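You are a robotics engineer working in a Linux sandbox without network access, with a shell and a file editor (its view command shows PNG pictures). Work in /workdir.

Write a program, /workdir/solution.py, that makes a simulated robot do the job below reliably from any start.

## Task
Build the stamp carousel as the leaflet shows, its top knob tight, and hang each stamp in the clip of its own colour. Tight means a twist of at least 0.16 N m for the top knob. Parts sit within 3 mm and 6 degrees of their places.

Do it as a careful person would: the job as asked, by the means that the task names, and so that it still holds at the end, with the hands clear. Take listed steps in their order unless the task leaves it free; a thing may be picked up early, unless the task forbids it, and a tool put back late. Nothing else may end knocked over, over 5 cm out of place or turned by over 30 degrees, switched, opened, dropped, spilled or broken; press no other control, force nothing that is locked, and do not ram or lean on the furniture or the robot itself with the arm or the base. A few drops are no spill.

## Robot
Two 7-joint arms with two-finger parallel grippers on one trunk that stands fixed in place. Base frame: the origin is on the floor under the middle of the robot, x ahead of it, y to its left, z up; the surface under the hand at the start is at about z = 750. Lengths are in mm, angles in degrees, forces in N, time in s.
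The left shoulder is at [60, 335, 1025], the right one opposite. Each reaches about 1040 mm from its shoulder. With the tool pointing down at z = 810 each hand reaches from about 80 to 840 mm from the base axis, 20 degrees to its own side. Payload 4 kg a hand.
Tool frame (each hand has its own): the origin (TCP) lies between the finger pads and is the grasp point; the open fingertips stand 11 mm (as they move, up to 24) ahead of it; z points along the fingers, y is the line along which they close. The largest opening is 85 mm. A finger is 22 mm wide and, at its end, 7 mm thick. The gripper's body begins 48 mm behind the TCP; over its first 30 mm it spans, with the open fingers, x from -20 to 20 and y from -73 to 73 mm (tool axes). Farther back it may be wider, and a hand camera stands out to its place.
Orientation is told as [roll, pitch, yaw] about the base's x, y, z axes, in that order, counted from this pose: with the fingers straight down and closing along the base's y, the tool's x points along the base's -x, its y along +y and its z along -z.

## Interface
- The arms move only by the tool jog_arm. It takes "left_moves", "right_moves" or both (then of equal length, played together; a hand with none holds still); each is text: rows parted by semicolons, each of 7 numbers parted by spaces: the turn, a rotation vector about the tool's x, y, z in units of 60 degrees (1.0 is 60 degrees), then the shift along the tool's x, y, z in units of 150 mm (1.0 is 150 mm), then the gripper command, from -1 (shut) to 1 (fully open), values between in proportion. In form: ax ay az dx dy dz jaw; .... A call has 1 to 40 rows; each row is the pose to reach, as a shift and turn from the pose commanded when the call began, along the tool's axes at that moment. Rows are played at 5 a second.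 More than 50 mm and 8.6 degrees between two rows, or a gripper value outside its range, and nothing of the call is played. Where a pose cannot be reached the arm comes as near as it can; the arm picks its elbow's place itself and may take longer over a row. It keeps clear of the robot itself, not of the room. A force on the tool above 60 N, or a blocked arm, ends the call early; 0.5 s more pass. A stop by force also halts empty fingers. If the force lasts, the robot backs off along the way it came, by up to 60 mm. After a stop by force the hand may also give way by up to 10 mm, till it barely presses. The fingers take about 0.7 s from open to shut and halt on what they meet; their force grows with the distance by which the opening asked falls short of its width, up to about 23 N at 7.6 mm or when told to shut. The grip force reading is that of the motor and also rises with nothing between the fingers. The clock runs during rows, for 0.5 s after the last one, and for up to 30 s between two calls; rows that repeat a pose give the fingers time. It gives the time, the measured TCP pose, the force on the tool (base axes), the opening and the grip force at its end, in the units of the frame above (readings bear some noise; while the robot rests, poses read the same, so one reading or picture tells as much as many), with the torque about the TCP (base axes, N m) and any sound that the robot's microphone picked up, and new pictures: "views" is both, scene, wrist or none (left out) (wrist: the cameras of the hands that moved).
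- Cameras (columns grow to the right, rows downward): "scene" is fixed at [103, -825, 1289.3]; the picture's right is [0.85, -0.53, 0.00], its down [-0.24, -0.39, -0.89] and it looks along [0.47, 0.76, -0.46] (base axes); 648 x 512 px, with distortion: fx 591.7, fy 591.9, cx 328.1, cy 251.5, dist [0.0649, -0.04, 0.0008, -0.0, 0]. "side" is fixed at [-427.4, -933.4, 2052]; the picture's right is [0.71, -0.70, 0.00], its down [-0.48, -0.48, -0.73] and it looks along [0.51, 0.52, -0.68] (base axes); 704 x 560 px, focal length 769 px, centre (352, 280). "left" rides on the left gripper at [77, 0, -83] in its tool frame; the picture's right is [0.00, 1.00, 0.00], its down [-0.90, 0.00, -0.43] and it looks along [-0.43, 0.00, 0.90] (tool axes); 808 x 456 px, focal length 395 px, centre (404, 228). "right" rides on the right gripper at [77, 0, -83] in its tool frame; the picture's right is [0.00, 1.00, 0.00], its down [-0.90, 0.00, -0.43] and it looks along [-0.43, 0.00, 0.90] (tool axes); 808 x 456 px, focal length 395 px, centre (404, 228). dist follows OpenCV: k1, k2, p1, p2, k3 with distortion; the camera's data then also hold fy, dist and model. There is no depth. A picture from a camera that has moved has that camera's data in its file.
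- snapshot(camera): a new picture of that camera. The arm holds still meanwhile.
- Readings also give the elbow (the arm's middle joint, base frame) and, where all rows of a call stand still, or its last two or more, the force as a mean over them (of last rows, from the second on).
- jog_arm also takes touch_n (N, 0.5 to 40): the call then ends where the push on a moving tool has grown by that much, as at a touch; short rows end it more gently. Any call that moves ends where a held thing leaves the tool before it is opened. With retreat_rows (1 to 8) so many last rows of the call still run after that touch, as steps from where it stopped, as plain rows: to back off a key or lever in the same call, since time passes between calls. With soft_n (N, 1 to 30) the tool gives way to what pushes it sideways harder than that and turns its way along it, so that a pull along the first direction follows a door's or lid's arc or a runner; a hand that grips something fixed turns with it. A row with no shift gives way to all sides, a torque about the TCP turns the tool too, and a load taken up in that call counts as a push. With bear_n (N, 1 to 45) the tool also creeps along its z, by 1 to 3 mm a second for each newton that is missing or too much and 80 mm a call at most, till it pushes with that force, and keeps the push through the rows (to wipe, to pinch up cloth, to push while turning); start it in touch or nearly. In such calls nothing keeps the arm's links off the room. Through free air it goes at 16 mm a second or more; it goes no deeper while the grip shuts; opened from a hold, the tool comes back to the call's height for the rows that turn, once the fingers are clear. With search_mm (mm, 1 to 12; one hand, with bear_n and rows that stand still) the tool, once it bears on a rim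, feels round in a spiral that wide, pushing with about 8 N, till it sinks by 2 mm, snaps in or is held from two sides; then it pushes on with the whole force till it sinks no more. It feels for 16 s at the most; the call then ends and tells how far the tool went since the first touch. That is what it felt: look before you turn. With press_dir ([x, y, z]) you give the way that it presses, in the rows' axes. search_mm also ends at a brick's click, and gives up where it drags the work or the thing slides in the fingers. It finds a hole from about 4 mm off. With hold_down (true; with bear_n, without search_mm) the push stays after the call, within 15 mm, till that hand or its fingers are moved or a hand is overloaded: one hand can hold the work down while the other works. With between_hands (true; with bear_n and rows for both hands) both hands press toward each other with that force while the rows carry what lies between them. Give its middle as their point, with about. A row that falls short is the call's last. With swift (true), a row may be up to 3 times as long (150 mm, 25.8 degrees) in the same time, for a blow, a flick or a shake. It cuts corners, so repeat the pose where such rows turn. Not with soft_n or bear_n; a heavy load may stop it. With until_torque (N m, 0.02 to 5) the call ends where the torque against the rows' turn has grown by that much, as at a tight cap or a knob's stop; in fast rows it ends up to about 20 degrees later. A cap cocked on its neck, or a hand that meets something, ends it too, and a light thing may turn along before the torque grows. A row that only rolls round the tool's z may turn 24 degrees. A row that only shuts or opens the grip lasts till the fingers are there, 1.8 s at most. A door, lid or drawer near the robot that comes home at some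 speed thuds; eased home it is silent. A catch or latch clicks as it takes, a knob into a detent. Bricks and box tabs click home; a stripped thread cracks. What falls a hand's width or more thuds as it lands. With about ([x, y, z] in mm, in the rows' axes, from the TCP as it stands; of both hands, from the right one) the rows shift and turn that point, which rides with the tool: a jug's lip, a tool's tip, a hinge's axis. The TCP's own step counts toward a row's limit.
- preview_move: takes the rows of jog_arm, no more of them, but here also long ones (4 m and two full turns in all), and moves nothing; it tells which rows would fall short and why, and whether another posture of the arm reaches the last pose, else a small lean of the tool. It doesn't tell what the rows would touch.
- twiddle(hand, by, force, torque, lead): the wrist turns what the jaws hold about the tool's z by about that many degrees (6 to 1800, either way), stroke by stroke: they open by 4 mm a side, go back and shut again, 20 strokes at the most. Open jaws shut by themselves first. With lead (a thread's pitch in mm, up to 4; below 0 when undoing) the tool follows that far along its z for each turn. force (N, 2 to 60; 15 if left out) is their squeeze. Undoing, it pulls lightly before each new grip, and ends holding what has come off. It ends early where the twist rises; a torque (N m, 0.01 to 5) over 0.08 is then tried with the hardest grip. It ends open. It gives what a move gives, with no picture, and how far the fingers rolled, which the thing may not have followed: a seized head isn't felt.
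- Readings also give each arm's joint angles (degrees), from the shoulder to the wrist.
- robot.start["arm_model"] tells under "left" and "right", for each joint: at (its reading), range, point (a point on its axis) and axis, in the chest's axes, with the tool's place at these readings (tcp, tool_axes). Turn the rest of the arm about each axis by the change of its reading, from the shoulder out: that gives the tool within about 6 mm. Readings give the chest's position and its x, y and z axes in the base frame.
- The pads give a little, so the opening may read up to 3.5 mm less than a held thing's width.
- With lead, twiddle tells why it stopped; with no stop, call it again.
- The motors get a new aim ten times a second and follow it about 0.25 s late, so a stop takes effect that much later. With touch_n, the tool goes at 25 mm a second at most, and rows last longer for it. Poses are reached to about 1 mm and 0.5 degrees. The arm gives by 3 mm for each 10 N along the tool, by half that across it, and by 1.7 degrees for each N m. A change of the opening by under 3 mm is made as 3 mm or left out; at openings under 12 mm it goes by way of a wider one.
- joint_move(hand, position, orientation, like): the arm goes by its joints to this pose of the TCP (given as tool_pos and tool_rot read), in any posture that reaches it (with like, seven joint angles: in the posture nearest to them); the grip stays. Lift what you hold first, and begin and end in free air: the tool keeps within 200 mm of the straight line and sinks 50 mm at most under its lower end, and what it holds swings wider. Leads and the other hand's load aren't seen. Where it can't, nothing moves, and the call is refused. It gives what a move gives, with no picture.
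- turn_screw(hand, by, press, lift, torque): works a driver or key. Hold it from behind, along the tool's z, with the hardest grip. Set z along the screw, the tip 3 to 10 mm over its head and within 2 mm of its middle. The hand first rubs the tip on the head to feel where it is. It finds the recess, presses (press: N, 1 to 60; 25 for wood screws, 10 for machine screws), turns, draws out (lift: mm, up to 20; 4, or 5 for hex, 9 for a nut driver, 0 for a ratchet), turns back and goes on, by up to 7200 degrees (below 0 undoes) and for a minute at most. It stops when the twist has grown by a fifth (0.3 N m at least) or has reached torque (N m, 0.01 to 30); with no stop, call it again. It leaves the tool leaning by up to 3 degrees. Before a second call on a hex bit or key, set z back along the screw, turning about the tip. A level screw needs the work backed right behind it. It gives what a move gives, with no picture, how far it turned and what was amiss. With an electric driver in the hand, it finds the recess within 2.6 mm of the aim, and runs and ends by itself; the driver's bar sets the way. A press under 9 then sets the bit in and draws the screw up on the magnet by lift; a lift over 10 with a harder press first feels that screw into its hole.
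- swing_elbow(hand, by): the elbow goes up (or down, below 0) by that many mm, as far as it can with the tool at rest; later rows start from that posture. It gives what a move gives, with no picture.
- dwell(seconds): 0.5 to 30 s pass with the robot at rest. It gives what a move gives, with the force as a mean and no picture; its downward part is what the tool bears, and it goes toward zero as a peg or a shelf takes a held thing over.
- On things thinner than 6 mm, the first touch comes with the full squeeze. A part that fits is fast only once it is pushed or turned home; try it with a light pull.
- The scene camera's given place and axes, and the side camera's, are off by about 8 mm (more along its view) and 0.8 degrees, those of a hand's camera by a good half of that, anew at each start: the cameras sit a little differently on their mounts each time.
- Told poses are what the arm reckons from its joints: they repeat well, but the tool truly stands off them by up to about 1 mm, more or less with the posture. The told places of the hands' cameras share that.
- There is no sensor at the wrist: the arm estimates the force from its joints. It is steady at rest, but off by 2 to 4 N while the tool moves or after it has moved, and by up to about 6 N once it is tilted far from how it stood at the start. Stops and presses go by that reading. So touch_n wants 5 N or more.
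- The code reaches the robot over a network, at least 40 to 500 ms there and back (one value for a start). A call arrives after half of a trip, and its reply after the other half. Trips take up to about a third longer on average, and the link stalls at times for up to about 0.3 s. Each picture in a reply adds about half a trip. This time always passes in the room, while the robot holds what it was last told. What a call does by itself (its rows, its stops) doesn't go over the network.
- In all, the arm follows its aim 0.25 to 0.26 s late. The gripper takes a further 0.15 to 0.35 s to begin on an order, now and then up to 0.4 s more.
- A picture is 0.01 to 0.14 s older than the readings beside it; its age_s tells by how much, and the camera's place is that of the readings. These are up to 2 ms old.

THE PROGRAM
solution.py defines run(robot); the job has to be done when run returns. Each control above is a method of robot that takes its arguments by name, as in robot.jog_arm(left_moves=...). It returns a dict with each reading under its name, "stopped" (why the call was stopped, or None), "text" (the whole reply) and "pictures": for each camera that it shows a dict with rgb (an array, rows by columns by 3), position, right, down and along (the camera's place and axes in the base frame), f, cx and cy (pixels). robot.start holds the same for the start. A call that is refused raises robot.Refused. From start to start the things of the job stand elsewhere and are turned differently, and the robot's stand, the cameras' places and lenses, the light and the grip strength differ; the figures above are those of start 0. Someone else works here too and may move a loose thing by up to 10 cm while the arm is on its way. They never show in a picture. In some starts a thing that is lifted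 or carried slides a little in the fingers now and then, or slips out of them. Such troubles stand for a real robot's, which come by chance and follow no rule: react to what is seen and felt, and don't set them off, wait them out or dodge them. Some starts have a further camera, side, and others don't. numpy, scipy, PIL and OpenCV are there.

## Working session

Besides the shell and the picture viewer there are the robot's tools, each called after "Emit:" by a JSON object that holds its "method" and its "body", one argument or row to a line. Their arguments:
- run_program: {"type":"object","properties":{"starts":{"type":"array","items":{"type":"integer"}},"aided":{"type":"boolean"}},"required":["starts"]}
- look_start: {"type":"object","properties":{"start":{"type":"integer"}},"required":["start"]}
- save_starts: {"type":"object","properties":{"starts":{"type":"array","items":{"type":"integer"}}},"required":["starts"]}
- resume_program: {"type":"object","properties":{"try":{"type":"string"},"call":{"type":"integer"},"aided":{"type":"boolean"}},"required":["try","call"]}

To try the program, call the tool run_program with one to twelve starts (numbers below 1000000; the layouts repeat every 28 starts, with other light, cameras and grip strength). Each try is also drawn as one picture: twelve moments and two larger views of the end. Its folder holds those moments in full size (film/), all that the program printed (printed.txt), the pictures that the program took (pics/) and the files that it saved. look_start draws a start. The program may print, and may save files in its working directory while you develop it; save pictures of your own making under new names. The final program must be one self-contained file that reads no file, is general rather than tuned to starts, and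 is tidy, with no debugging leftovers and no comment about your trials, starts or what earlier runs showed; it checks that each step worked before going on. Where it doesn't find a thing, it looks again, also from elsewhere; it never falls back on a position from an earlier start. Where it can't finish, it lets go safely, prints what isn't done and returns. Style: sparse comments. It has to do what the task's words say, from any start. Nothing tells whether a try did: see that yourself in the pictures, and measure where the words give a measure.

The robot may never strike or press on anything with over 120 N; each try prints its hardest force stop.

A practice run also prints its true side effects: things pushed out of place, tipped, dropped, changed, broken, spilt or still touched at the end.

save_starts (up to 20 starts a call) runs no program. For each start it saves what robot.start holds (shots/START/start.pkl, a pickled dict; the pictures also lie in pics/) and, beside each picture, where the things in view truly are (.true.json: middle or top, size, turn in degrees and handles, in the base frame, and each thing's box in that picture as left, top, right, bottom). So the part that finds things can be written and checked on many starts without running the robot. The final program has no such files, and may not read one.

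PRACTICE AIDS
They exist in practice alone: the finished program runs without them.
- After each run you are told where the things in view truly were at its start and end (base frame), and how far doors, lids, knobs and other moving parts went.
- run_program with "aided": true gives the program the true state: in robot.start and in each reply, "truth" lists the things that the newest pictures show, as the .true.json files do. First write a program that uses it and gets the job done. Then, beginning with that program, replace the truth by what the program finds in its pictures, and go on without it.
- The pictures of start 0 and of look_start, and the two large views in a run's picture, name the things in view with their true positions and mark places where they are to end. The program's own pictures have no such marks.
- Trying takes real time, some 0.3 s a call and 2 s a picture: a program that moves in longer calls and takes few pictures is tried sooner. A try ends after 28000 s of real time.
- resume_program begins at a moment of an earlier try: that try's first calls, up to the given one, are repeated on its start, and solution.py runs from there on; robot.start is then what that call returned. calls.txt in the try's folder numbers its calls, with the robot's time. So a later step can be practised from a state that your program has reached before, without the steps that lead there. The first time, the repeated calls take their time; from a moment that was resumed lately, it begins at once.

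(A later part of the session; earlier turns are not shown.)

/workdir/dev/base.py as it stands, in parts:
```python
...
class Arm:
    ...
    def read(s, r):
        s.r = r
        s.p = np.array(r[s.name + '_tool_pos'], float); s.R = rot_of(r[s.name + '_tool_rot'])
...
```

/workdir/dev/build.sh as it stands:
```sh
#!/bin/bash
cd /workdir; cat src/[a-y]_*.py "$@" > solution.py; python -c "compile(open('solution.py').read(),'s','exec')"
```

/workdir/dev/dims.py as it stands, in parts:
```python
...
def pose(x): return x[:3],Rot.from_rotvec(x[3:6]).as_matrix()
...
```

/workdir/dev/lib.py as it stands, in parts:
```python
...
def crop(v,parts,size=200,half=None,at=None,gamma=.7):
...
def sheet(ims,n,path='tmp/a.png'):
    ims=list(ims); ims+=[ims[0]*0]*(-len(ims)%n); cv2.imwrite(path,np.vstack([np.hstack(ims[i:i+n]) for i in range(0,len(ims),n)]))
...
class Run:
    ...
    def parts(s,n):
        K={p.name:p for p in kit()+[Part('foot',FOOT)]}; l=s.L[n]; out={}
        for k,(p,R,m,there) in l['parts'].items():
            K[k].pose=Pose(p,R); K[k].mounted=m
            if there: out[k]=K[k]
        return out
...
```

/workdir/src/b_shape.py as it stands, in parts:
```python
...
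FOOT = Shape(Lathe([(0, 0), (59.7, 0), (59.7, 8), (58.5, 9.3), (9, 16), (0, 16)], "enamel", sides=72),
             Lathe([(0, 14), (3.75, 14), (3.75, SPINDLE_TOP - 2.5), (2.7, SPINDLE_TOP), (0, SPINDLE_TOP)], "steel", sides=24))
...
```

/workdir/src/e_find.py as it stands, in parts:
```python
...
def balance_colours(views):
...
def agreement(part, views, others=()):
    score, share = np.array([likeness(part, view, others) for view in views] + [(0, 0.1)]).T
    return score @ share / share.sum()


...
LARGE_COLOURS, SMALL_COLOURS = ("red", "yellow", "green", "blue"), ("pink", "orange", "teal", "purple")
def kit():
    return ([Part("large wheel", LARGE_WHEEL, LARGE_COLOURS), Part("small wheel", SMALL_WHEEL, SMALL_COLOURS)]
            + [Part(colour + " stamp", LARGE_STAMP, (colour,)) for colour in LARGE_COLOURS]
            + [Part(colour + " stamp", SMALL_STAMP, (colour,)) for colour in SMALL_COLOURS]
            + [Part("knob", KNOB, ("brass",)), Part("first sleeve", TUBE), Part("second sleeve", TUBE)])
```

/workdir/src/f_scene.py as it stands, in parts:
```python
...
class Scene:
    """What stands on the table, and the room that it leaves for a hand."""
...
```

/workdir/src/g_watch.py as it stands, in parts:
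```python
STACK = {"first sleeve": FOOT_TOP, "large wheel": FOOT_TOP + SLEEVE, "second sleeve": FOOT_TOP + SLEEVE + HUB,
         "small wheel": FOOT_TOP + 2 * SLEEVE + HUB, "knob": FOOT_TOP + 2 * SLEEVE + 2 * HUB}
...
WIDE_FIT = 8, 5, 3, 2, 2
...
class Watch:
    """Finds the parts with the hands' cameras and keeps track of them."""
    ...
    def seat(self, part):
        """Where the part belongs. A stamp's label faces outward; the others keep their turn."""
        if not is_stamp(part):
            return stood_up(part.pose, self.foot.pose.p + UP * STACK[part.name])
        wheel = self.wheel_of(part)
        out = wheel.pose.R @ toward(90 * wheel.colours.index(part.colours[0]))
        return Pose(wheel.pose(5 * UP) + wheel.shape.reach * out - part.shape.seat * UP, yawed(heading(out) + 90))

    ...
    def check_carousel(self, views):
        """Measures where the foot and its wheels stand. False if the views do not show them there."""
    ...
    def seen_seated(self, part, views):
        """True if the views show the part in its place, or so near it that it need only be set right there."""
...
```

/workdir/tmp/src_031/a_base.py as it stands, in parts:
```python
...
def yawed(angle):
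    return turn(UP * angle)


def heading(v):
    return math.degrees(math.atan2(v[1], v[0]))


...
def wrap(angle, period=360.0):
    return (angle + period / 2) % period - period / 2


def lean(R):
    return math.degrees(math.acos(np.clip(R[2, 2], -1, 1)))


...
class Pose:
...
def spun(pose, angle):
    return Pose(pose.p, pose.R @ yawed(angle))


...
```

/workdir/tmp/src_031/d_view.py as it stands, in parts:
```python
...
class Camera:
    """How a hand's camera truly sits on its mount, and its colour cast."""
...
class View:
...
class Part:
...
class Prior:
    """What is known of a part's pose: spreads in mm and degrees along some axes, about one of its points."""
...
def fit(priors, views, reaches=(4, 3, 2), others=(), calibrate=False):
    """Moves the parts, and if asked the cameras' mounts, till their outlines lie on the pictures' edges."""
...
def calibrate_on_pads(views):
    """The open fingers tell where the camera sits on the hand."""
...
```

```bash
cd /workdir; cat src/a_base.py; sed -n 1,95p src/b_shape.py; cat src/c_chain.py
```

```text
"""Builds the stamp carousel and hangs the eight stamps in their clips."""
import itertools
import math

import cv2
import numpy as np
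from scipy.spatial.transform import Rotation

UP = np.array([0.0, 0.0, 1.0])
DOWN = np.diag([-1.0, 1.0, -1.0])
TABLE = 750.0
BOARD = 8.0


class Trouble(Exception):
    """A step could not be done."""


class Mishap(Trouble):
    """Something went wrong that another try may mend."""


def unit(v):
    v = np.asarray(v, float)
    return v / np.maximum(np.linalg.norm(v, axis=-1, keepdims=True), 1e-9)


def cross(a, b):
    return a[..., [1, 2, 0]] * b[..., [2, 0, 1]] - a[..., [2, 0, 1]] * b[..., [1, 2, 0]]


def grid(*axes):
    return np.stack(np.meshgrid(*axes, indexing="ij"), -1).reshape(-1, len(axes))


def turn(vector):
    """Rotation matrix of a rotation vector in degrees."""
    return cv2.Rodrigues(np.radians(np.asarray(vector, float)))[0]


def turn_of(R):
    return Rotation.from_matrix(R).as_rotvec(degrees=True)


def yawed(angle):
    return turn(UP * angle)


def heading(v):
    return math.degrees(math.atan2(v[1], v[0]))


def toward(angle):
    return yawed(angle)[:, 0]


def wrap(angle, period=360.0):
    return (angle + period / 2) % period - period / 2


def lean(R):
    return math.degrees(math.acos(np.clip(R[2, 2], -1, 1)))


def across(v):
    return math.hypot(v[0], v[1])


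def off_line(points, a, b):
    """Level distances of the points from the stretch between a and b."""
    points, way = (points - a)[..., :2], (b - a)[:2]
    t = np.clip(points @ way / max(way @ way, 1e-9), 0, 1)
    return np.linalg.norm(points - t[..., None] * way, axis=-1)


def shortest_turn(a, b):
    axis = cross(a, b)
    return turn(unit(axis) * math.degrees(math.atan2(np.linalg.norm(axis), a @ b)))


class Pose:
    def __init__(self, p=(0, 0, 0), R=np.eye(3)):
        self.p, self.R = np.array(p, float), np.array(R, float)

    def __matmul__(self, other):
        return Pose(self.p + self.R @ other.p, self.R @ other.R)

    def __call__(self, points):
        return self.p + np.asarray(points, float) @ self.R.T

    def __add__(self, shift):
        return Pose(self.p + shift, self.R)

    def local(self, points):
        return (points - self.p) @ self.R

    def inverse(self):
        return Pose(-self.p @ self.R, self.R.T)

    def nudged(self, x):
        return Pose(self.p + x[:3], turn(x[3:6]) @ self.R)

    def offset(self, other):
        return np.r_[other.p - self.p, turn_of(other.R @ self.R.T)]

    def path(self, other, step=45.0, swing=8.0):
        x = self.offset(other)
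        n = max(1, math.ceil(max(np.linalg.norm(x[:3]) / step, np.linalg.norm(x[3:]) / swing)))
        return [self.nudged(x * k / n) for k in range(1, n + 1)]


def spun(pose, angle):
    return Pose(pose.p, pose.R @ yawed(angle))


def stood_up(pose, place):
    return Pose(place, shortest_turn(pose.R[:, 2], UP) @ pose.R)


def backed(tool, distance):
    return tool + -distance * tool.R[:, 2]


def hand_down(camera_side, tilt=0.0):
    """Tool axes with the camera toward that heading; a tilt raises the camera."""
    return yawed(camera_side + 180) @ turn([0, tilt, 0]) @ DOWN


class Lathe:
    """A turned solid; with mouth, a sector round the heading 'facing' is cut away."""

    def __init__(self, profile, paint, at=(0, 0), mouth=0.0, facing=0.0, sides=32):
        self.paint, self.at, self.mouth, self.axes = paint, np.array([*at, 0.0]), mouth, yawed(facing)
        profile = np.array(profile, float)
        a = np.radians(facing + np.linspace(mouth, 360 - mouth, sides + 1))
        r, z = profile.T
        self.grid = self.at + np.stack([np.outer(np.cos(a), r), np.outer(np.sin(a), r), np.tile(z, (len(a), 1))], -1)
        self.low, self.high, self.wide = z.min() - 3, z.max() + 3, r.max() + 3
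        section = np.zeros((int((self.high - self.low) * 5) + 1, int(self.wide * 5) + 1), np.uint8)
        cv2.fillPoly(section, [np.rint((profile - [0, self.low]) * 5).astype(np.int32)], 1)
        outer, inner = (cv2.distanceTransform(m, cv2.DIST_L2, 5) for m in (1 - section, section))
        self.table = (outer - inner + section) / 5

    def gap(self, points):
        x, y, z = np.moveaxis((points - self.at) @ self.axes, -1, 0)
        r = np.hypot(x, y)
        rc, zc = np.minimum(r, self.wide), np.clip(z, self.low, self.high)
        d = self.table[((zc - self.low) * 5).astype(int), (rc * 5).astype(int)] + np.hypot(r - rc, z - zc)
        if self.mouth:
            a = math.radians(self.mouth)
            d = np.maximum(d, x * math.sin(a) - abs(y) * math.cos(a))
        return d


class Box:
    mouth = 0.0

    def __init__(self, hx, hy, bottom, top, paint, at=(0, 0)):
        self.paint = paint
        self.centre, self.half = np.array([*at, (bottom + top) / 2]), np.array([hx, hy, (top - bottom) / 2])
        corners = (1, -1), (1, 1), (-1, 1), (-1, -1), (1, -1)
        self.grid = self.centre + self.half * np.array([[[0, 0, -1], [x, y, -1], [x, y, 1], [0, 0, 1]] for x, y in corners])

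    def gap(self, points):
        return box_gap(points, self.centre, self.half)


def box_gap(points, centre, half):
    q = abs(points - centre) - half
    return np.linalg.norm(np.maximum(q, 0), axis=-1) + np.minimum(q.max(-1), 0)


class Shape:
    """Edges for fitting to pictures and surface points for colours and clearances."""

    def __init__(self, *solids, pitch=2.5):
        self.solids = solids
        edges, skin = [], []

        def edge(a, b, n1, n2):
            length = np.linalg.norm(b - a)
            if length > 1e-6 and n1 @ n2 < 0.99999:
                n = max(1, round(length / pitch))
                for t in (np.arange(n) + 0.5) / n:
                    edges.append([*(a + (b - a) * t), *((b - a) / length), *n1, *n2, length / n / pitch])

        for index, solid in enumerate(solids):
            G = solid.grid
            N = unit(cross(G[1:, 1:] - G[:-1, :-1], G[:-1, 1:] - G[1:, :-1]))
            hollow = np.allclose(G[0, 0], G[0, -1])
            for i, j in np.ndindex(N.shape[:2]):
                if j or hollow:
                    edge(G[i, j], G[i + 1, j], N[i, j - 1], N[i, j])
                if i or not solid.mouth:
                    edge(G[i, j], G[i, j + 1], N[i - 1, j], N[i, j])
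                (a, b), (c, d) = G[i:i + 2, j:j + 2]
                along = int(np.linalg.norm(b - a) / pitch) + 1
                for t in (np.arange(along) + 0.5) / along:
                    e, f = a + (b - a) * t, c + (d - c) * t
                    n = int(np.linalg.norm(f - e) / pitch) + 1
                    skin += [[*(e + (f - e) * (k + 0.5) / n), *N[i, j], index] for k in range(n)]
            for j in range(N.shape[1] if solid.mouth else 0):
                edge(G[0, j], G[0, j + 1], N[0, j], unit(G[0, 0] - G[1, 0]))
                edge(G[-1, j], G[-1, j + 1], N[-1, j], unit(G[-1, 0] - G[-2, 0]))
        edges, skin = np.array(edges), np.array(skin)
        edges = edges[self.gap(edges[:, :3]) > -0.4]
        self.points, self.tangents, self.face1, self.face2 = (edges[:, k:k + 3] for k in (0, 3, 6, 9))
        self.length, self.sharp = edges[:, 12], (self.face1 * self.face2).sum(1) < 0.8
        skin = skin[self.gap(skin[:, :3] + skin[:, 3:6]) > 0.3]
        skin = skin[np.unique(np.c_[skin[:, :3] // pitch, np.rint(skin[:, 3:6])], axis=0, return_index=True)[1]]
        self.skin, self.normals = skin[:, :3], skin[:, 3:6]
        self.paints = np.array([solid.paint for solid in solids])[skin[:, 6].astype(int)]
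        self.cloud = np.vstack([self.skin, self.points[self.sharp]])
        self.height = max(solid.grid[..., 2].max() for solid in solids)
        self.centre = UP * self.height / 2
        self.radius = np.linalg.norm(self.cloud - self.centre, axis=1).max()

    def gap(self, points):
        return np.min([solid.gap(points) for solid in self.solids], 0)

    def hides(self, points, eye):


class Chain:
    """Kinematics of one arm."""

    def __init__(self, model, chest):
        self.zero = np.array(model["at"], float)
        self.low, self.high = np.array(model["range"], float).T
        self.axes = unit(np.array(model["axis"]) @ chest.R.T)
        self.points = chest(model["point"])
        self.tool = chest @ Pose(model["tcp"], np.array(model["tool_axes"]).T)
        self.skew = np.array([cross(np.eye(3), a) for a in self.axes])
        self.skew2 = self.skew @ self.skew
        self.shoulder, self.wrist = self.points[1], self.tool.local(self.points[5])

    def forward(self, q):
        """Tool pose, Jacobian and joint places."""
        a = np.radians(q - self.zero)[:, None, None]
        turns = np.eye(3) + np.sin(a) * self.skew + (1 - np.cos(a)) * self.skew2
        shifts = self.points - (turns @ self.points[..., None])[..., 0]
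        R, t = np.empty((8, 3, 3)), np.zeros((8, 3))
        R[0] = np.eye(3)
        for k in range(7):
            t[k + 1] = t[k] + R[k] @ shifts[k]
            R[k + 1] = R[k] @ turns[k]
        axes = (R[:7] @ self.axes[..., None])[..., 0]
        joints = (R[:7] @ self.points[..., None])[..., 0] + t[:7]
        tool = Pose(t[7], R[7]) @ self.tool
        return tool, np.vstack([cross(axes, tool.p - joints).T * math.pi / 180, axes.T]), joints

    def follow(self, q, goal):
        """Least-motion inverse kinematics, as the robot does it for rows."""
        q = q.copy()
        for _ in range(6):
            tool, J, _ = self.forward(q)
            error = np.r_[goal.p - tool.p, np.degrees(cv2.Rodrigues(goal.R @ tool.R.T)[0][:, 0])]
            if abs(error).max() < 0.2:
                return q
            step = J.T @ np.linalg.solve(J @ J.T + 1e-4 * np.eye(6), error)
            q += step
        return None

    def margin(self, q):
        """Degrees left to the nearest joint stop."""
        return min((q - self.low).min(), (self.high - q).min())

    def postures(self, goal, swivels):
        """Joint angles that reach the pose, for each swivel and either bend of the wrist."""
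        wrist, found = goal(self.wrist), []
        for swivel in swivels:
            q = np.array([0, 35, swivel, 90, 0, 0, 0.0])
            for _ in range(14):
                tool, J, joints = self.forward(q)
                error = wrist - joints[5]
                if abs(error).max() < 0.5:
                    break
                K = cross(J[3:].T, joints[5] - joints)[[0, 1, 3]].T * math.pi / 180
                step = K.T @ np.linalg.solve(K @ K.T + 1e-3 * np.eye(3), error)
                q[[0, 1, 3]] += step * min(1, 35 / abs(step).max())
            else:
                continue
            z, aim, roll, pitch = tool.R[:, 2], goal.R[:, 2], J[3:, 4], J[3:, 5]
            way = cross(pitch, z)
            q[4] = math.degrees(math.atan2(cross(roll, way) @ aim, way @ aim))
            q[5] = math.degrees(math.acos(np.clip(z @ aim, -1, 1)))
            tool, J, _ = self.forward(q)
            q[6] = turn_of(goal.R @ tool.R.T) @ J[3:, 6]
            for option in (wrap(q), wrap(q * [1, 1, 1, 1, 1, -1, 1] + [0, 0, 0, 0, 180, 0, 180])):
                if self.margin(option) > 2:
                    found.append(option)
        return found
```

```bash
cd /workdir; export OMP_NUM_THREADS=1 OPENBLAS_NUM_THREADS=1; awk 'length>130' src/*.py; (timeout 400 python dev/dry.py 0 3 7 10 11 13 > tmp/o1.txt 2>&1 & timeout 400 python dev/dry.py 17 19 20 21 23 26 > tmp/o2.txt 2>&1; wait); cut -c1-150 tmp/o1.txt tmp/o2.txt
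```

```text
0 25s calls 318 [591. -54.] [475.  -0.] [] | footf/r t0 c0, firss/r t0 c0, largw/l L5 t0 c0, blues/l t0 c0, red s/l t0 c0, yells/l t0 c0, secos/l t0 c
3 15s calls 276 [461.  21.] [461.  21.] [] | blues/l L87 t-90 c0, secos/l L91 t-45 c0, firss/r t0 c0, largw/l L6 t0 c0, grees/l t0 c0, red s/l t0 c3, 
7 17s calls 290 [567.  30.] [475.   0.] [] | grees/l L75 t-90 c0, footf/l t0 c0, firss/r t0 c1, largw/l t0 c0, blues/l L11 t0 c7, red s/l L14 t0 c0, y
10 12s calls 240 [636. -82.] [460. -15.] [] | footf/r t0 c0, firss/l t0 c0, largw/l t0 c0, yells/r t0 c0, grees/l t0 c0, red s/l L17 t0 c10, blues/l L
11 19s calls 314 [624. -41.] [475.  -0.] [] | grees/l L88 t-90 c0, grees/l L90 t-45 c0, footf/r t0 c0, firss/r t0 c0, largw/l L6 t0 c0, grees/l t0 c0,
13 16s calls 295 [428.  20.] [428.  20.] [] | grees/r L88 t-90 c0, firss/r t0 c0, largw/l L6 t0 c0, blues/l t0 c0, yells/l t0 c0, red s/l L88 t90 c0, 
17 14s calls 290 [ 496. -139.] [ 430. -120.] [] | teals/r L92 t-45 c0, footf/r t0 c0, firss/r t0 c0, largw/l t0 c0, red s/l t0 c0, yells/l t0 c0, blue
19 12s calls 259 [490.  48.] [490.  48.] [] | red s/l L88 t45 c0, firss/l t0 c0, largw/l t0 c0, red s/l t0 c0, blues/l t0 c0, yells/l t0 c1, grees/l L
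20 17s calls 343 [525.  -8.] [525.  -8.] [] | red s/l L93 t58 c0, firss/r t0 c4, largw/l t0 c0, red s/r t0 c0, grees/l t0 c1, blues/l t0 c0, yells/r L
21 18s calls 263 [ 429. -123.] [ 429. -123.] [] | yells/r L88 t-45 c0, firss/l t0 c0, largw/l L5 t0 c1, yells/r t0 c0, grees/r t0 c0, red s/l t0 c6, b
23 16s calls 284 [604.  44.] [430.  45.] [] | footf/l t0 c0, firss/l t0 c0, largw/l L6 t0 c0, red s/l t0 c0, blues/l t0 c0, grees/l t0 c0, yells/l L12
26 12s calls 250 [546.  31.] [460.  30.] [] | footf/l t0 c0, firss/l t0 c0, largw/l t0 c0, red s/l t0 c3, grees/l t0 c3, yells/l t0 c0, blues/l L18 t2
```

```bash
cd /workdir; dev/build.sh; cp -r src tmp/src_032; wc solution.py; grep -n "open(\|pickle\|truth\|import " solution.py; md5sum solution.py
```

```text
  2350  13799 114783 solution.py
2:import itertools
3:import math
5:import cv2
6:import numpy as np
7:from scipy.spatial.transform import Rotation
a653892f9b8734932dc65dde27a09eba  solution.py
```

Emit:
{"method": "run_program", "body": {
  "starts": [146,176,205,236]
}}

```text
start 146: the program ran to its end; ended at 1087 s after 482 calls; force stops 0; side effects: none; picture: runs/032_start146/film.png
truly, at the start (base frame, mm): carousel foot middle [450.0, 9.0, 834.0], turned -179.0 degrees; spindle sleeve middle [303.0, 229.0, 758.0], turned 102.0 degrees; large clip wheel middle [594.0, 198.0, 766.0], turned -128.0 degrees; red handled stamp middle [394.0, 179.0, 788.0], turned -122.0 degrees; yellow handled stamp middle [462.0, 320.0, 788.0], turned 139.0 degrees; green handled stamp middle [309.0, 156.0, 780.0], turned -20.0 degrees; blue handled stamp middle [372.0, 373.0, 762.0], turned 169.0 degrees; spindle sleeve middle [484.0, -150.0, 776.0], turned -9.0 degrees; small clip wheel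 middle [503.0, -323.0, 766.0], turned 162.0 degrees; pink handled stamp middle [428.0, -203.0, 783.0], turned 171.0 degrees; orange handled stamp middle [358.0, -138.0, 762.0], turned 115.0 degrees; teal handled stamp middle [387.0, -282.0, 783.0], turned -47.0 degrees; purple handled stamp middle [335.0, -352.0, 783.0], turned -145.0 degrees; top knob middle [609.0, -171.0, 764.0], turned -92.0 degrees; large stamp board middle [474.0, 239.0, 754.0], turned -77.0 degrees; small stamp board middle [450.0, -282.0, 754.0], turned -91.0 degrees
truly, at the end (base frame, mm): carousel foot middle [450.0, 9.0, 834.0], turned -179.0 degrees; spindle sleeve middle [450.0, 9.0, 794.0], turned -100.0 degrees; large clip wheel middle [450.0, 9.0, 828.0], turned 153.0 degrees; red handled stamp middle [393.0, 38.0, 814.0], turned -117.0 degrees; yellow handled stamp middle [421.0, -48.0, 814.0], turned -23.0 degrees; green handled stamp middle [508.0, -19.0, 814.0], turned 62.0 degrees; blue handled stamp middle [479.0, 67.0, 814.0], turned 156.0 degrees; spindle sleeve middle [450.0, 9.0, 863.0], turned 121.0 degrees; small clip wheel middle [450.0, 9.0, 897.0], turned -163.0 degrees; pink handled stamp middle [411.0, -4.0, 887.0], turned -166.0 degrees; orange handled stamp middle [462.0, -29.0, 887.0], turned -71.0 degrees; teal handled stamp middle [488.0, 21.0, 887.0], turned 107.0 degrees; purple handled stamp middle [438.0, 48.0, 887.0], turned -160.0 degrees; top knob middle [450.0, 9.0, 921.0], turned 16.0 degrees; small stamp board middle [450.0, -282.0, 754.0], turned -91.0 degrees; large stamp board middle [474.0, 239.0, 754.0], turned -77.0 degrees
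the knob is no longer where it was
the knob slipped out of the fingers
The carousel is built and all stamps hang.

start 176: the program ran to its end; ended at 1138 s after 423 calls; force stops 0; side effects: none; picture: runs/032_start176/film.png
truly, at the start (base frame, mm): carousel foot middle [584.0, 42.0, 834.0], turned 100.0 degrees; spindle sleeve middle [586.0, 194.0, 758.0], turned 174.0 degrees; large clip wheel middle [629.0, 397.0, 766.0], turned -79.0 degrees; red handled stamp middle [504.0, 411.0, 788.0], turned -98.0 degrees; yellow handled stamp middle [372.0, 430.0, 780.0], turned 1.0 degrees; green handled stamp middle [453.0, 330.0, 788.0], turned 52.0 degrees; blue handled stamp middle [427.0, 255.0, 788.0], turned 36.0 degrees; spindle sleeve middle [480.0, -181.0, 784.0], turned 155.0 degrees; small clip wheel middle [647.0, -261.0, 766.0], turned 41.0 degrees; pink handled stamp middle [581.0, -91.0, 775.0], turned 172.0 degrees; orange handled stamp middle [530.0, -251.0, 783.0], turned 174.0 degrees; teal handled stamp middle [342.0, -156.0, 762.0], turned 13.0 degrees; purple handled stamp middle [388.0, -313.0, 783.0], turned 59.0 degrees; top knob middle [542.0, -309.0, 772.0], turned -91.0 degrees; large stamp board middle [559.0, 338.0, 754.0], turned -96.0 degrees; small stamp board middle [518.0, -219.0, 754.0], turned -90.0 degrees
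truly, at the end (base frame, mm): carousel foot middle [474.0, 0.0, 834.0], turned 100.0 degrees; spindle sleeve middle [474.0, 0.0, 794.0], turned -104.0 degrees; large clip wheel middle [475.0, 0.0, 828.0], turned -117.0 degrees; red handled stamp middle [445.0, -57.0, 814.0], turned -28.0 degrees; yellow handled stamp middle [532.0, -29.0, 814.0], turned 65.0 degrees; green handled stamp middle [504.0, 57.0, 814.0], turned 153.0 degrees; blue handled stamp middle [418.0, 30.0, 814.0], turned -116.0 degrees; spindle sleeve middle [475.0, 0.0, 863.0], turned -69.0 degrees; small clip wheel middle [474.0, 0.0, 897.0], turned -72.0 degrees; pink handled stamp middle [487.0, -38.0, 887.0], turned 106.0 degrees; orange handled stamp middle [512.0, 12.0, 887.0], turned -163.0 degrees; teal handled stamp middle [463.0, 38.0, 887.0], turned -162.0 degrees; purple handled stamp middle [436.0, -12.0, 887.0], turned -164.0 degrees; top knob middle [474.0, 0.0, 921.0], turned -55.0 degrees; small stamp board middle [518.0, -219.0, 754.0], turned -90.0 degrees; large stamp board middle [559.0, 338.0, 754.0], turned -96.0 degrees
The carousel is built and all stamps hang.

start 205: the program ran to its end; ended at 1181 s after 504 calls; force stops 0; side effects: none; picture: runs/032_start205/film.png
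truly, at the start (base frame, mm): carousel foot middle [575.0, -88.0, 834.0], turned -67.0 degrees; spindle sleeve middle [629.0, 48.0, 784.0], turned 42.0 degrees; large clip wheel middle [617.0, 232.0, 766.0], turned 5.0 degrees; red handled stamp middle [339.0, 234.0, 762.0], turned -91.0 degrees; yellow handled stamp middle [383.0, 117.0, 788.0], turned 16.0 degrees; green handled stamp middle [548.0, 55.0, 788.0], turned 71.0 degrees; blue handled stamp middle [474.0, 94.0, 788.0], turned -98.0 degrees; spindle sleeve middle [450.0, -287.0, 784.0], turned 10.0 degrees; small clip wheel middle [519.0, -380.0, 766.0], turned 101.0 degrees; pink handled stamp middle [531.0, -250.0, 783.0], turned -173.0 degrees; orange handled stamp middle [656.0, -368.0, 783.0], turned 177.0 degrees; teal handled stamp middle [373.0, -460.0, 762.0], turned 64.0 degrees; purple handled stamp middle [454.0, -242.0, 783.0], turned -12.0 degrees; top knob middle [353.0, -254.0, 764.0], turned 82.0 degrees; large stamp board middle [518.0, 134.0, 754.0], turned -96.0 degrees; small stamp board middle [534.0, -334.0, 754.0], turned -95.0 degrees
truly, at the end (base frame, mm): carousel foot middle [431.0, -46.0, 834.0], turned -68.0 degrees; spindle sleeve middle [431.0, -45.0, 794.0], turned -58.0 degrees; large clip wheel middle [431.0, -46.0, 828.0], turned -115.0 degrees; red handled stamp middle [404.0, -104.0, 814.0], turned -24.0 degrees; yellow handled stamp middle [489.0, -73.0, 814.0], turned 65.0 degrees; green handled stamp middle [458.0, 12.0, 814.0], turned 153.0 degrees; blue handled stamp middle [373.0, -19.0, 814.0], turned -119.0 degrees; spindle sleeve middle [430.0, -46.0, 863.0], turned -123.0 degrees; small clip wheel middle [430.0, -45.0, 897.0], turned -70.0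 degrees; pink handled stamp middle [444.0, -83.0, 887.0], turned 110.0 degrees; orange handled stamp middle [467.0, -32.0, 887.0], turned 110.0 degrees; teal handled stamp middle [416.0, -7.0, 887.0], turned 110.0 degrees; purple handled stamp middle [392.0, -60.0, 887.0], turned -69.0 degrees; top knob middle [431.0, -46.0, 921.0], turned 4.0 degrees; small stamp board middle [534.0, -334.0, 754.0], turned -95.0 degrees; large stamp board middle [518.0, 134.0, 754.0], turned -96.0 degrees
the first sleeve slipped out of the fingers
the first sleeve slipped out of the fingers
the way for the teal stamp has changed
The carousel is built and all stamps hang.

start 236: the program ran to its end; ended at 845 s after 392 calls; force stops 0; side effects: none; picture: runs/032_start236/film.png
truly, at the start (base frame, mm): carousel foot middle [566.0, -39.0, 834.0], turned 6.0 degrees; spindle sleeve middle [603.0, 143.0, 776.0], turned -28.0 degrees; large clip wheel middle [689.0, 383.0, 766.0], turned -117.0 degrees; red handled stamp middle [409.0, 174.0, 763.0], turned 136.0 degrees; yellow handled stamp middle [521.0, 390.0, 785.0], turned -54.0 degrees; green handled stamp middle [559.0, 198.0, 788.0], turned -71.0 degrees; blue handled stamp middle [511.0, 140.0, 784.0], turned -120.0 degrees; spindle sleeve middle [695.0, -217.0, 776.0], turned 111.0 degrees; small clip wheel middle [654.0, -308.0, 766.0], turned -82.0 degrees; pink handled stamp middle [506.0, -228.0, 783.0], turned -77.0 degrees; orange handled stamp middle [564.0, -280.0, 783.0], turned 13.0 degrees; teal handled stamp middle [452.0, -347.0, 783.0], turned 13.0 degrees; purple handled stamp middle [709.0, -159.0, 775.0], turned 159.0 degrees; top knob middle [470.0, -299.0, 772.0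], turned 31.0 degrees; large stamp board middle [571.0, 275.0, 754.0], turned -84.0 degrees; small stamp board middle [522.0, -261.0, 754.0], turned -92.0 degrees
truly, at the end (base frame, mm): carousel foot middle [476.0, -1.0, 834.0], turned -1.0 degrees; spindle sleeve middle [476.0, -1.0, 794.0], turned -103.0 degrees; large clip wheel middle [476.0, -2.0, 828.0], turned -114.0 degrees; red handled stamp middle [450.0, -60.0, 814.0], turned -26.0 degrees; yellow handled stamp middle [535.0, -28.0, 814.0], turned 67.0 degrees; green handled stamp middle [502.0, 57.0, 814.0], turned 159.0 degrees; blue handled stamp middle [418.0, 24.0, 814.0], turned -111.0 degrees; spindle sleeve middle [476.0, -2.0, 863.0], turned 153.0 degrees; small clip wheel middle [476.0, -1.0, 897.0], turned -68.0 degrees; pink handled stamp middle [492.0, -39.0, 887.0], turned -151.0 degrees; orange handled stamp middle [513.0, 14.0, 887.0], turned 23.0 degrees; teal handled stamp middle [461.0, 36.0, 887.0], turned 23.0 degrees; purple handled stamp middle [438.0, -17.0, 887.0], turned -68.0 degrees; top knob middle [476.0, -1.0, 921.0], turned 76.0 degrees; small stamp board middle [522.0, -261.0, 754.0], turned -92.0 degrees; large stamp board middle [571.0, 275.0, 754.0], turned -84.0 degrees
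The carousel is built and all stamps hang.
```

```bash
cd /workdir; ls runs/032_start146; grep -i twiddle runs/032_start146/calls.txt | cut -c1-250; tail -3 runs/032_start146/calls.txt | cut -c1-200; ls runs/032_start146/film
```

```text
calls.txt
film
film.png
pics
printed.txt
solution.py
334 682.9 s twiddle
336 730.1 s twiddle
338 777.4 s twiddle
340 833.4 s twiddle
342 846.8 s twiddle
474 1082.8 s jog_arm
475 1083.1 s snapshot
476 1086.6 s joint_move
00_0s.png
01_30s.png
02_74s.png
03_125s.png
04_183s.png
05_243s.png
06_341s.png
07_422s.png
08_591s.png
09_777s.png
10_1025s.png
11_1087s.png
```

View /workdir/runs/032_start146/film.png

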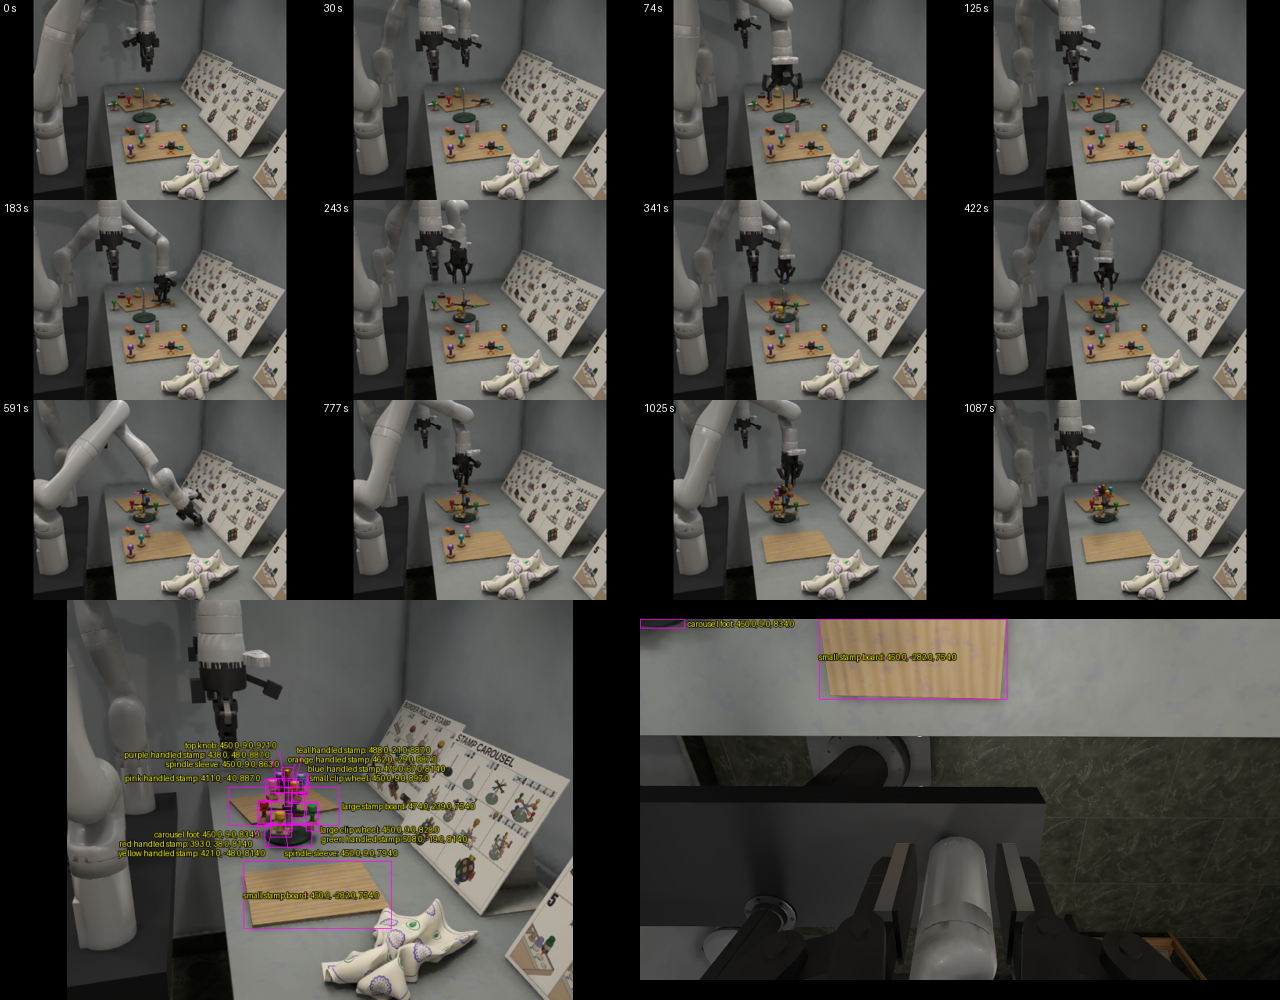

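```bash
cd /workdir; cat > dev/end.py <<'E'
# rows: start | foot xy | sleeve xyz | large xyz yaw | red yellow green blue (xyz yaw) | sleeve xyz | small xyz yaw | pink orange teal purple | knob xyz
import sys, numpy as np
w=lambda a,p:(a+p/2)%p-p/2
for l in sys.stdin:
    if not l.strip(): continue
    s,*g=[np.array(x.split(),float) for x in l.split('|')]
    f,s1,L,ls,s2,S,ss,k=g
    off=[np.linalg.norm(a[:3]-[*f,z]) for a,z in ((s1,794),(L,828.5),(s2,863),(S,897.5),(k,920.5))]
    d=[];t=[]
    for W,st,r,z,per in (L,ls,64,814,180),(S,ss,40,887,90):
        for i,p in enumerate(st.reshape(4,4)):
            a=W[3]+90*i; d.append(np.linalg.norm(p[:3]-[*(W[:2]+r*np.array([np.cos(np.radians(a)),np.sin(np.radians(a))])),z])); t.append(abs(w(p[3]-a-90,per)))
    print(int(s[0]),'stack off %.1f mm, stamps off %.1f mm, turn %.0f deg, wheels apart %.0f deg'%(max(off),max(d),max(t),w(S[3]-L[3],360)))
E
python dev/end.py <<'E'
146|450 9|450 9 794|450 9 828 153|393 38 814 -117 421 -48 814 -23 508 -19 814 62 479 67 814 156|450 9 863|450 9 897 -163|411 -4 887 -166 462 -29 887 -71 488 21 887 107 438 48 887 -160|450 9 921
176|474 0|474 0 794|475 0 828 -117|445 -57 814 -28 532 -29 814 65 504 57 814 153 418 30 814 -116|475 0 863|474 0 897 -72|487 -38 887 106 512 12 887 -163 463 38 887 -162 436 -12 887 -164|474 0 921
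205|431 -46|431 -45 794|431 -46 828 -115|404 -104 814 -24 489 -73 814 65 458 12 814 153 373 -19 814 -119|430 -46 863|430 -45 897 -70|444 -83 887 110 467 -32 887 110 416 -7 887 110 392 -60 887 -69|431 -46 921
236|476 -1|476 -1 794|476 -2 828 -114|450 -60 814 -26 535 -28 814 67 502 57 814 159 418 24 814 -111|476 -2 863|476 -1 897 -68|492 -39 887 -151 513 14 887 23 461 36 887 23 438 -17 887 -68|476 -1 921
E
for s in 146 176 205 236; do echo $s $(grep -c twiddle runs/032_start$s/calls.txt); done
```

```text
146 stack off 0.5 mm, stamps off 1.5 mm, turn 4 deg, wheels apart 44 deg
176 stack off 1.1 mm, stamps off 1.4 mm, turn 2 deg, wheels apart 45 deg
205 stack off 1.5 mm, stamps off 1.4 mm, turn 4 deg, wheels apart 45 deg
236 stack off 1.1 mm, stamps off 1.4 mm, turn 7 deg, wheels apart 46 deg
146 5
176 5
205 5
236 5
```

```bash
cd /workdir; tail -32 runs/032_start236/calls.txt | cut -c1-100 | paste - - - -; ls runs/032_start236/pics | tail -24; cat runs/032_start236/pics/$(ls runs/032_start236/pics | grep json | tail -1)
```

```text
355 778.9 s snapshot	356 779.9 s jog_arm	357 782.3 s joint_move	358 782.5 s snapshot
359 785.7 s jog_arm	360 785.8 s snapshot	361 789.7 s jog_arm	362 791.5 s jog_arm
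363 791.6 s snapshot	364 795.3 s jog_arm	365 796.5 s jog_arm	366 797.7 s jog_arm
367 797.8 s snapshot	368 799.0 s jog_arm	369 807.8 s joint_move	370 809.4 s jog_arm
371 809.5 s snapshot	372 814.5 s joint_move	373 814.6 s snapshot	374 820.9 s joint_move
375 821.0 s snapshot	376 830.2 s joint_move	377 831.8 s jog_arm	378 832.0 s snapshot
379 832.9 s jog_arm	380 834.5 s jog_arm	381 836.1 s jog_arm	382 837.4 s jog_arm
383 838.6 s jog_arm	384 839.8 s jog_arm	385 839.9 s snapshot	386 845.0 s joint_move
392_right.json
392_right.png
397_right.json
397_right.png
403_right.json
403_right.png
406_right.json
406_right.png
408_right.json
408_right.png
411_right.json
411_right.png
415_right.json
415_right.png
420_right.json
420_right.png
422_right.json
422_right.png
424_right.json
424_right.png
427_right.json
427_right.png
434_right.json
434_right.png
{"position": [460.8, 33.3, 1048.5], "right": [0.9231, 0.3847, 0.0025], "down": [0.3461, -0.833, 0.4316], "along": [0.1681, -0.3975, -0.9021], "f": 394.8, "cx": 404.0, "cy": 228.0, "age_s": 0.03}
```

```bash
cd /workdir; python - <<'E'
import cv2,numpy as np,glob
F=sorted(glob.glob('runs/032_start236/pics/*.png'),key=lambda f:int(f.split('/')[-1].split('_')[0]))[-6:]
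ims=[cv2.putText(cv2.imread(f),f.split('/')[-1],(5,20),0,.7,(0,255,255),2) for f in F]
cv2.imwrite('tmp/a.png',np.vstack([np.hstack(ims[i:i+2]) for i in (0,2,4)]))
E
```

```text
(no output)
```

View /workdir/tmp/a.png

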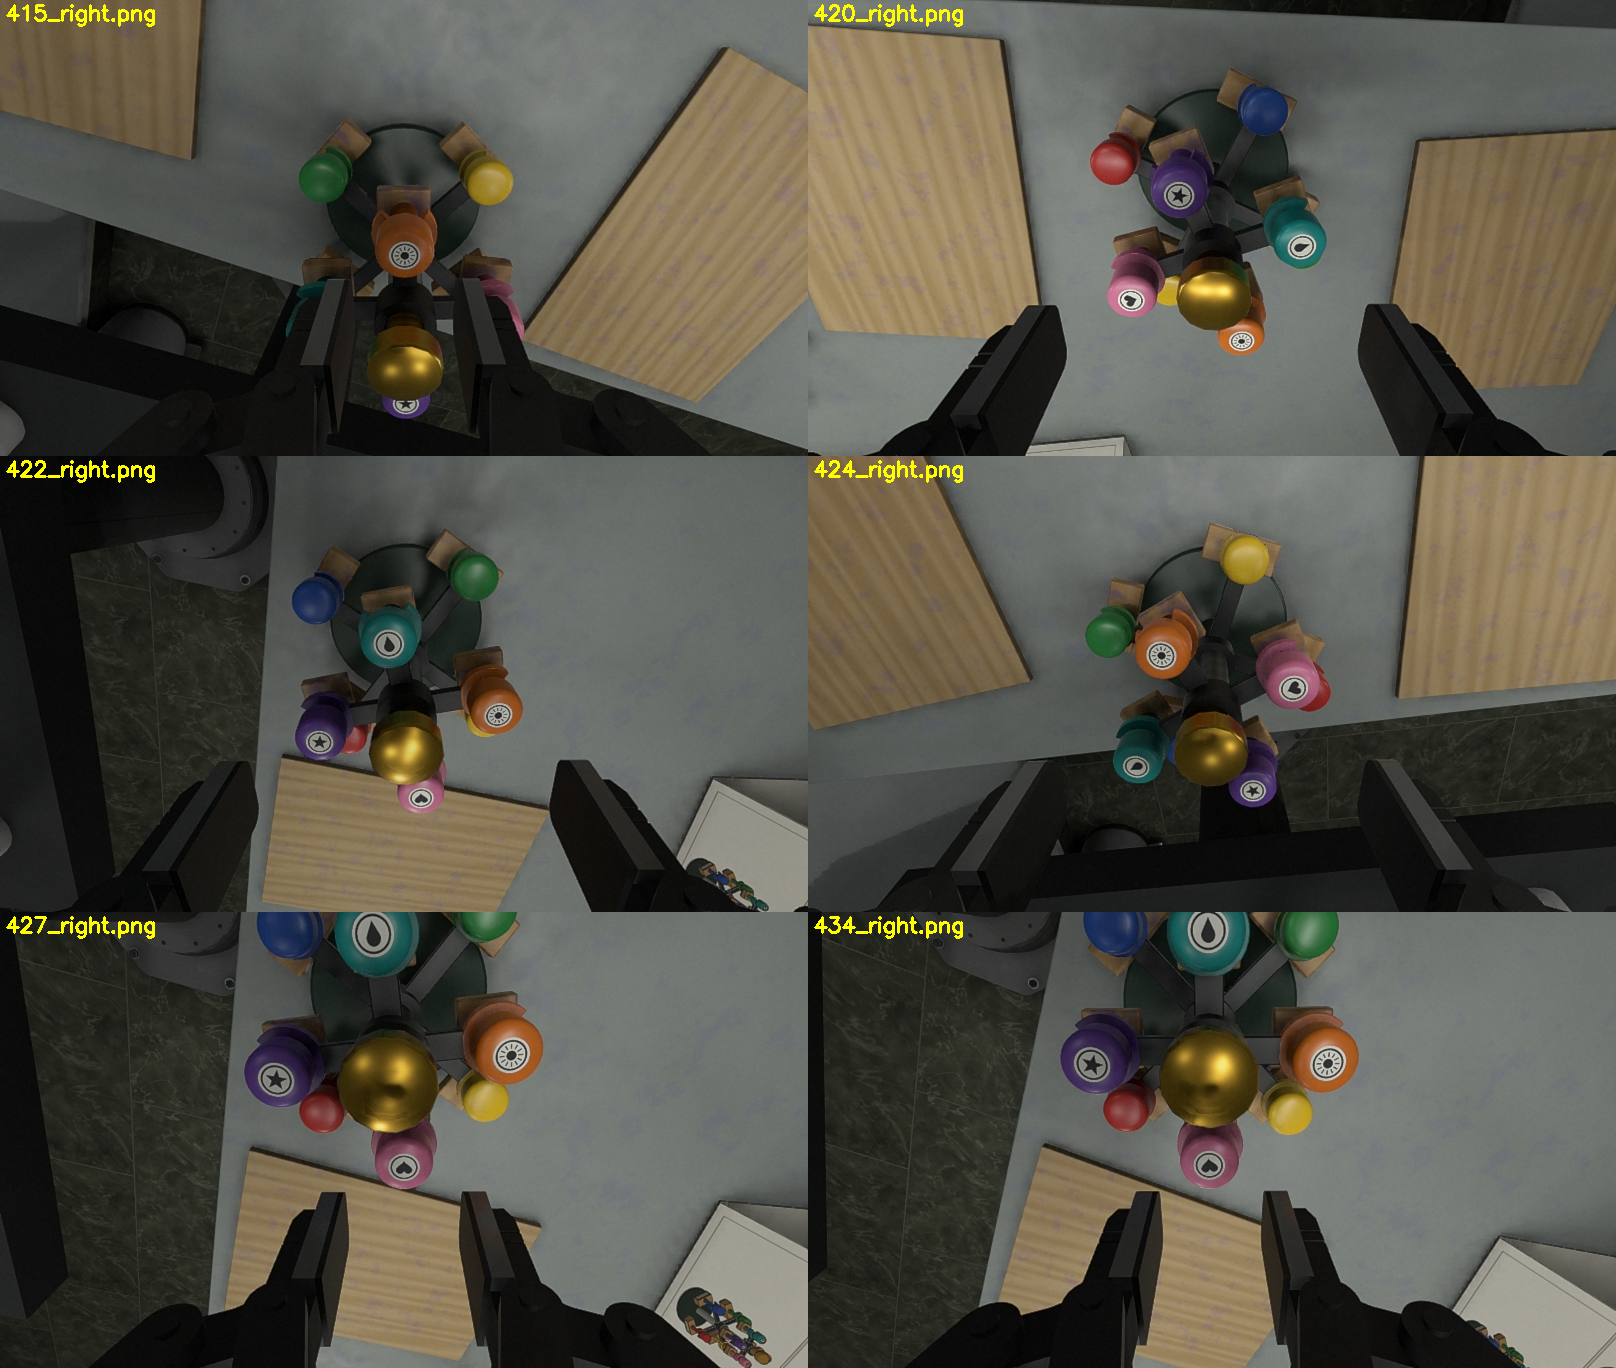

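```bash
cd /workdir; export OMP_NUM_THREADS=1 OPENBLAS_NUM_THREADS=1; cat > dev/t_spin.py <<'E'
exec(open('/workdir/dev/lib.py').read())
def load(d,nums,cam,w=85.):
    V=[]
    for n in nums:
        f=glob.glob(f'runs/{d}/pics/{n:03d}_*.png')[0][:-4]; c=json.load(open(f+'.json')); c['rgb']=np.array(Image.open(f+'.png').convert('RGB')); v=View(c,cam,w); v.n=n; V.append(v)
    return V
def scene_from(line):
    s,f,s1,L,ls,s2,S,ss,k=[np.array(x.split(),float) for x in line.split('|')]
    K={p.name:p for p in kit()}; foot=Part('foot',FOOT,(),Pose([*f,750]))
    for n,z in STACK.items(): K[n].pose=Pose([*f,750+z]); K[n].mounted=True
    K['large wheel'].pose=Pose(K['large wheel'].pose.p,yawed(L[3])); K['small wheel'].pose=Pose(K['small wheel'].pose.p,yawed(S[3]))
    for cols,st in (LARGE_COLOURS,ls),(SMALL_COLOURS,ss):
        for c,p in zip(cols,st.reshape(4,4)):
            q=K[c+' stamp']; q.pose=Pose(p[:3]-q.shape.centre,yawed(p[3])); q.mounted=True
    W=Watch.__new__(Watch); W.scene=Scene(); W.scene.parts=[foot]+list(K.values()); W.parts=K; W.foot=foot; W.arms=[]
    return W
if __name__=='__main__':
    W=scene_from('236|476 -1|476 -1 794|476 -2 828 -114|450 -60 814 -26 535 -28 814 67 502 57 814 159 418 24 814 -111|476 -2 863|476 -1 897 -68|492 -39 887 -158 513 14 887 23 461 36 887 23 438 -17 887 -68|476 -1 921')
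    cam=Camera(); V=load('032_start236',[420,422,424],cam); calibrate_on_pads(V); balance_colours(V)
    fit([Prior(p,[.5,.5,.5,.3,.3,.5]) for p in W.scene.parts],V,WIDE_FIT,W.scene.parts,calibrate=True); print(cam.error)
    W.check_carousel(V); ims=[]
    for c in SMALL_COLOURS+LARGE_COLOURS:
        p=W.parts[c+' stamp']; P=p.pose; per=90 if c in SMALL_COLOURS else 180; y0=heading(W.seat(p).R[:,0]); out=[]
        for a in -6,-3,0,3,6:
            p.pose=spun(P,a); W.seen_seated(p,V); out.append('%.1f(%.2f,l%.1f)'%(wrap(heading(p.pose.R[:,0])-y0,per),agreement(p,V,W.scene.parts),lean(p.pose.R)))
        print(c,'%.1f'%wrap(heading(P.R[:,0])-y0,per),out); p.pose=P; W.seen_seated(p,V)
        if c in SMALL_COLOURS: ims+=[crop(v,[p],300) for v in V]
    sheet(ims,6)
E
python dev/t_spin.py
```

```text
[ 0.86  0.14  5.21 -0.01 -0.31  0.36]
pink -0.9 ['-5.8(0.73,l2.6)', '-5.8(0.73,l2.6)', '-5.8(0.73,l2.6)', '-5.8(0.73,l2.6)', '-5.7(0.73,l2.6)']
orange 0.4 ['0.5(0.75,l0.3)', '0.5(0.75,l0.3)', '0.5(0.75,l0.3)', '0.5(0.75,l0.3)', '0.5(0.75,l0.3)']
teal 0.4 ['0.3(0.74,l0.9)', '0.3(0.74,l0.9)', '0.3(0.74,l0.9)', '0.4(0.74,l0.9)', '0.4(0.74,l0.9)']
purple -0.3 ['0.6(0.74,l4.5)', '0.6(0.74,l4.5)', '0.6(0.74,l4.5)', '0.7(0.74,l4.5)', '0.7(0.74,l4.5)']
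red -2.0 ['-1.9(0.74,l0.7)', '-1.9(0.74,l0.7)', '-1.9(0.74,l0.7)', '-1.9(0.74,l0.7)', '-1.9(0.74,l0.7)']
yellow 0.8 ['0.7(0.72,l0.4)', '0.7(0.72,l0.4)', '0.7(0.72,l0.4)', '0.7(0.72,l0.4)', '0.7(0.72,l0.4)']
green 2.6 ['2.1(0.73,l0.4)', '2.2(0.73,l0.4)', '2.3(0.74,l0.4)', '2.2(0.73,l0.4)', '2.2(0.73,l0.4)']
blue 2.9 ['2.6(0.77,l0.4)', '2.8(0.77,l0.4)', '2.8(0.77,l0.4)', '2.8(0.77,l0.4)', '2.8(0.77,l0.4)']
```

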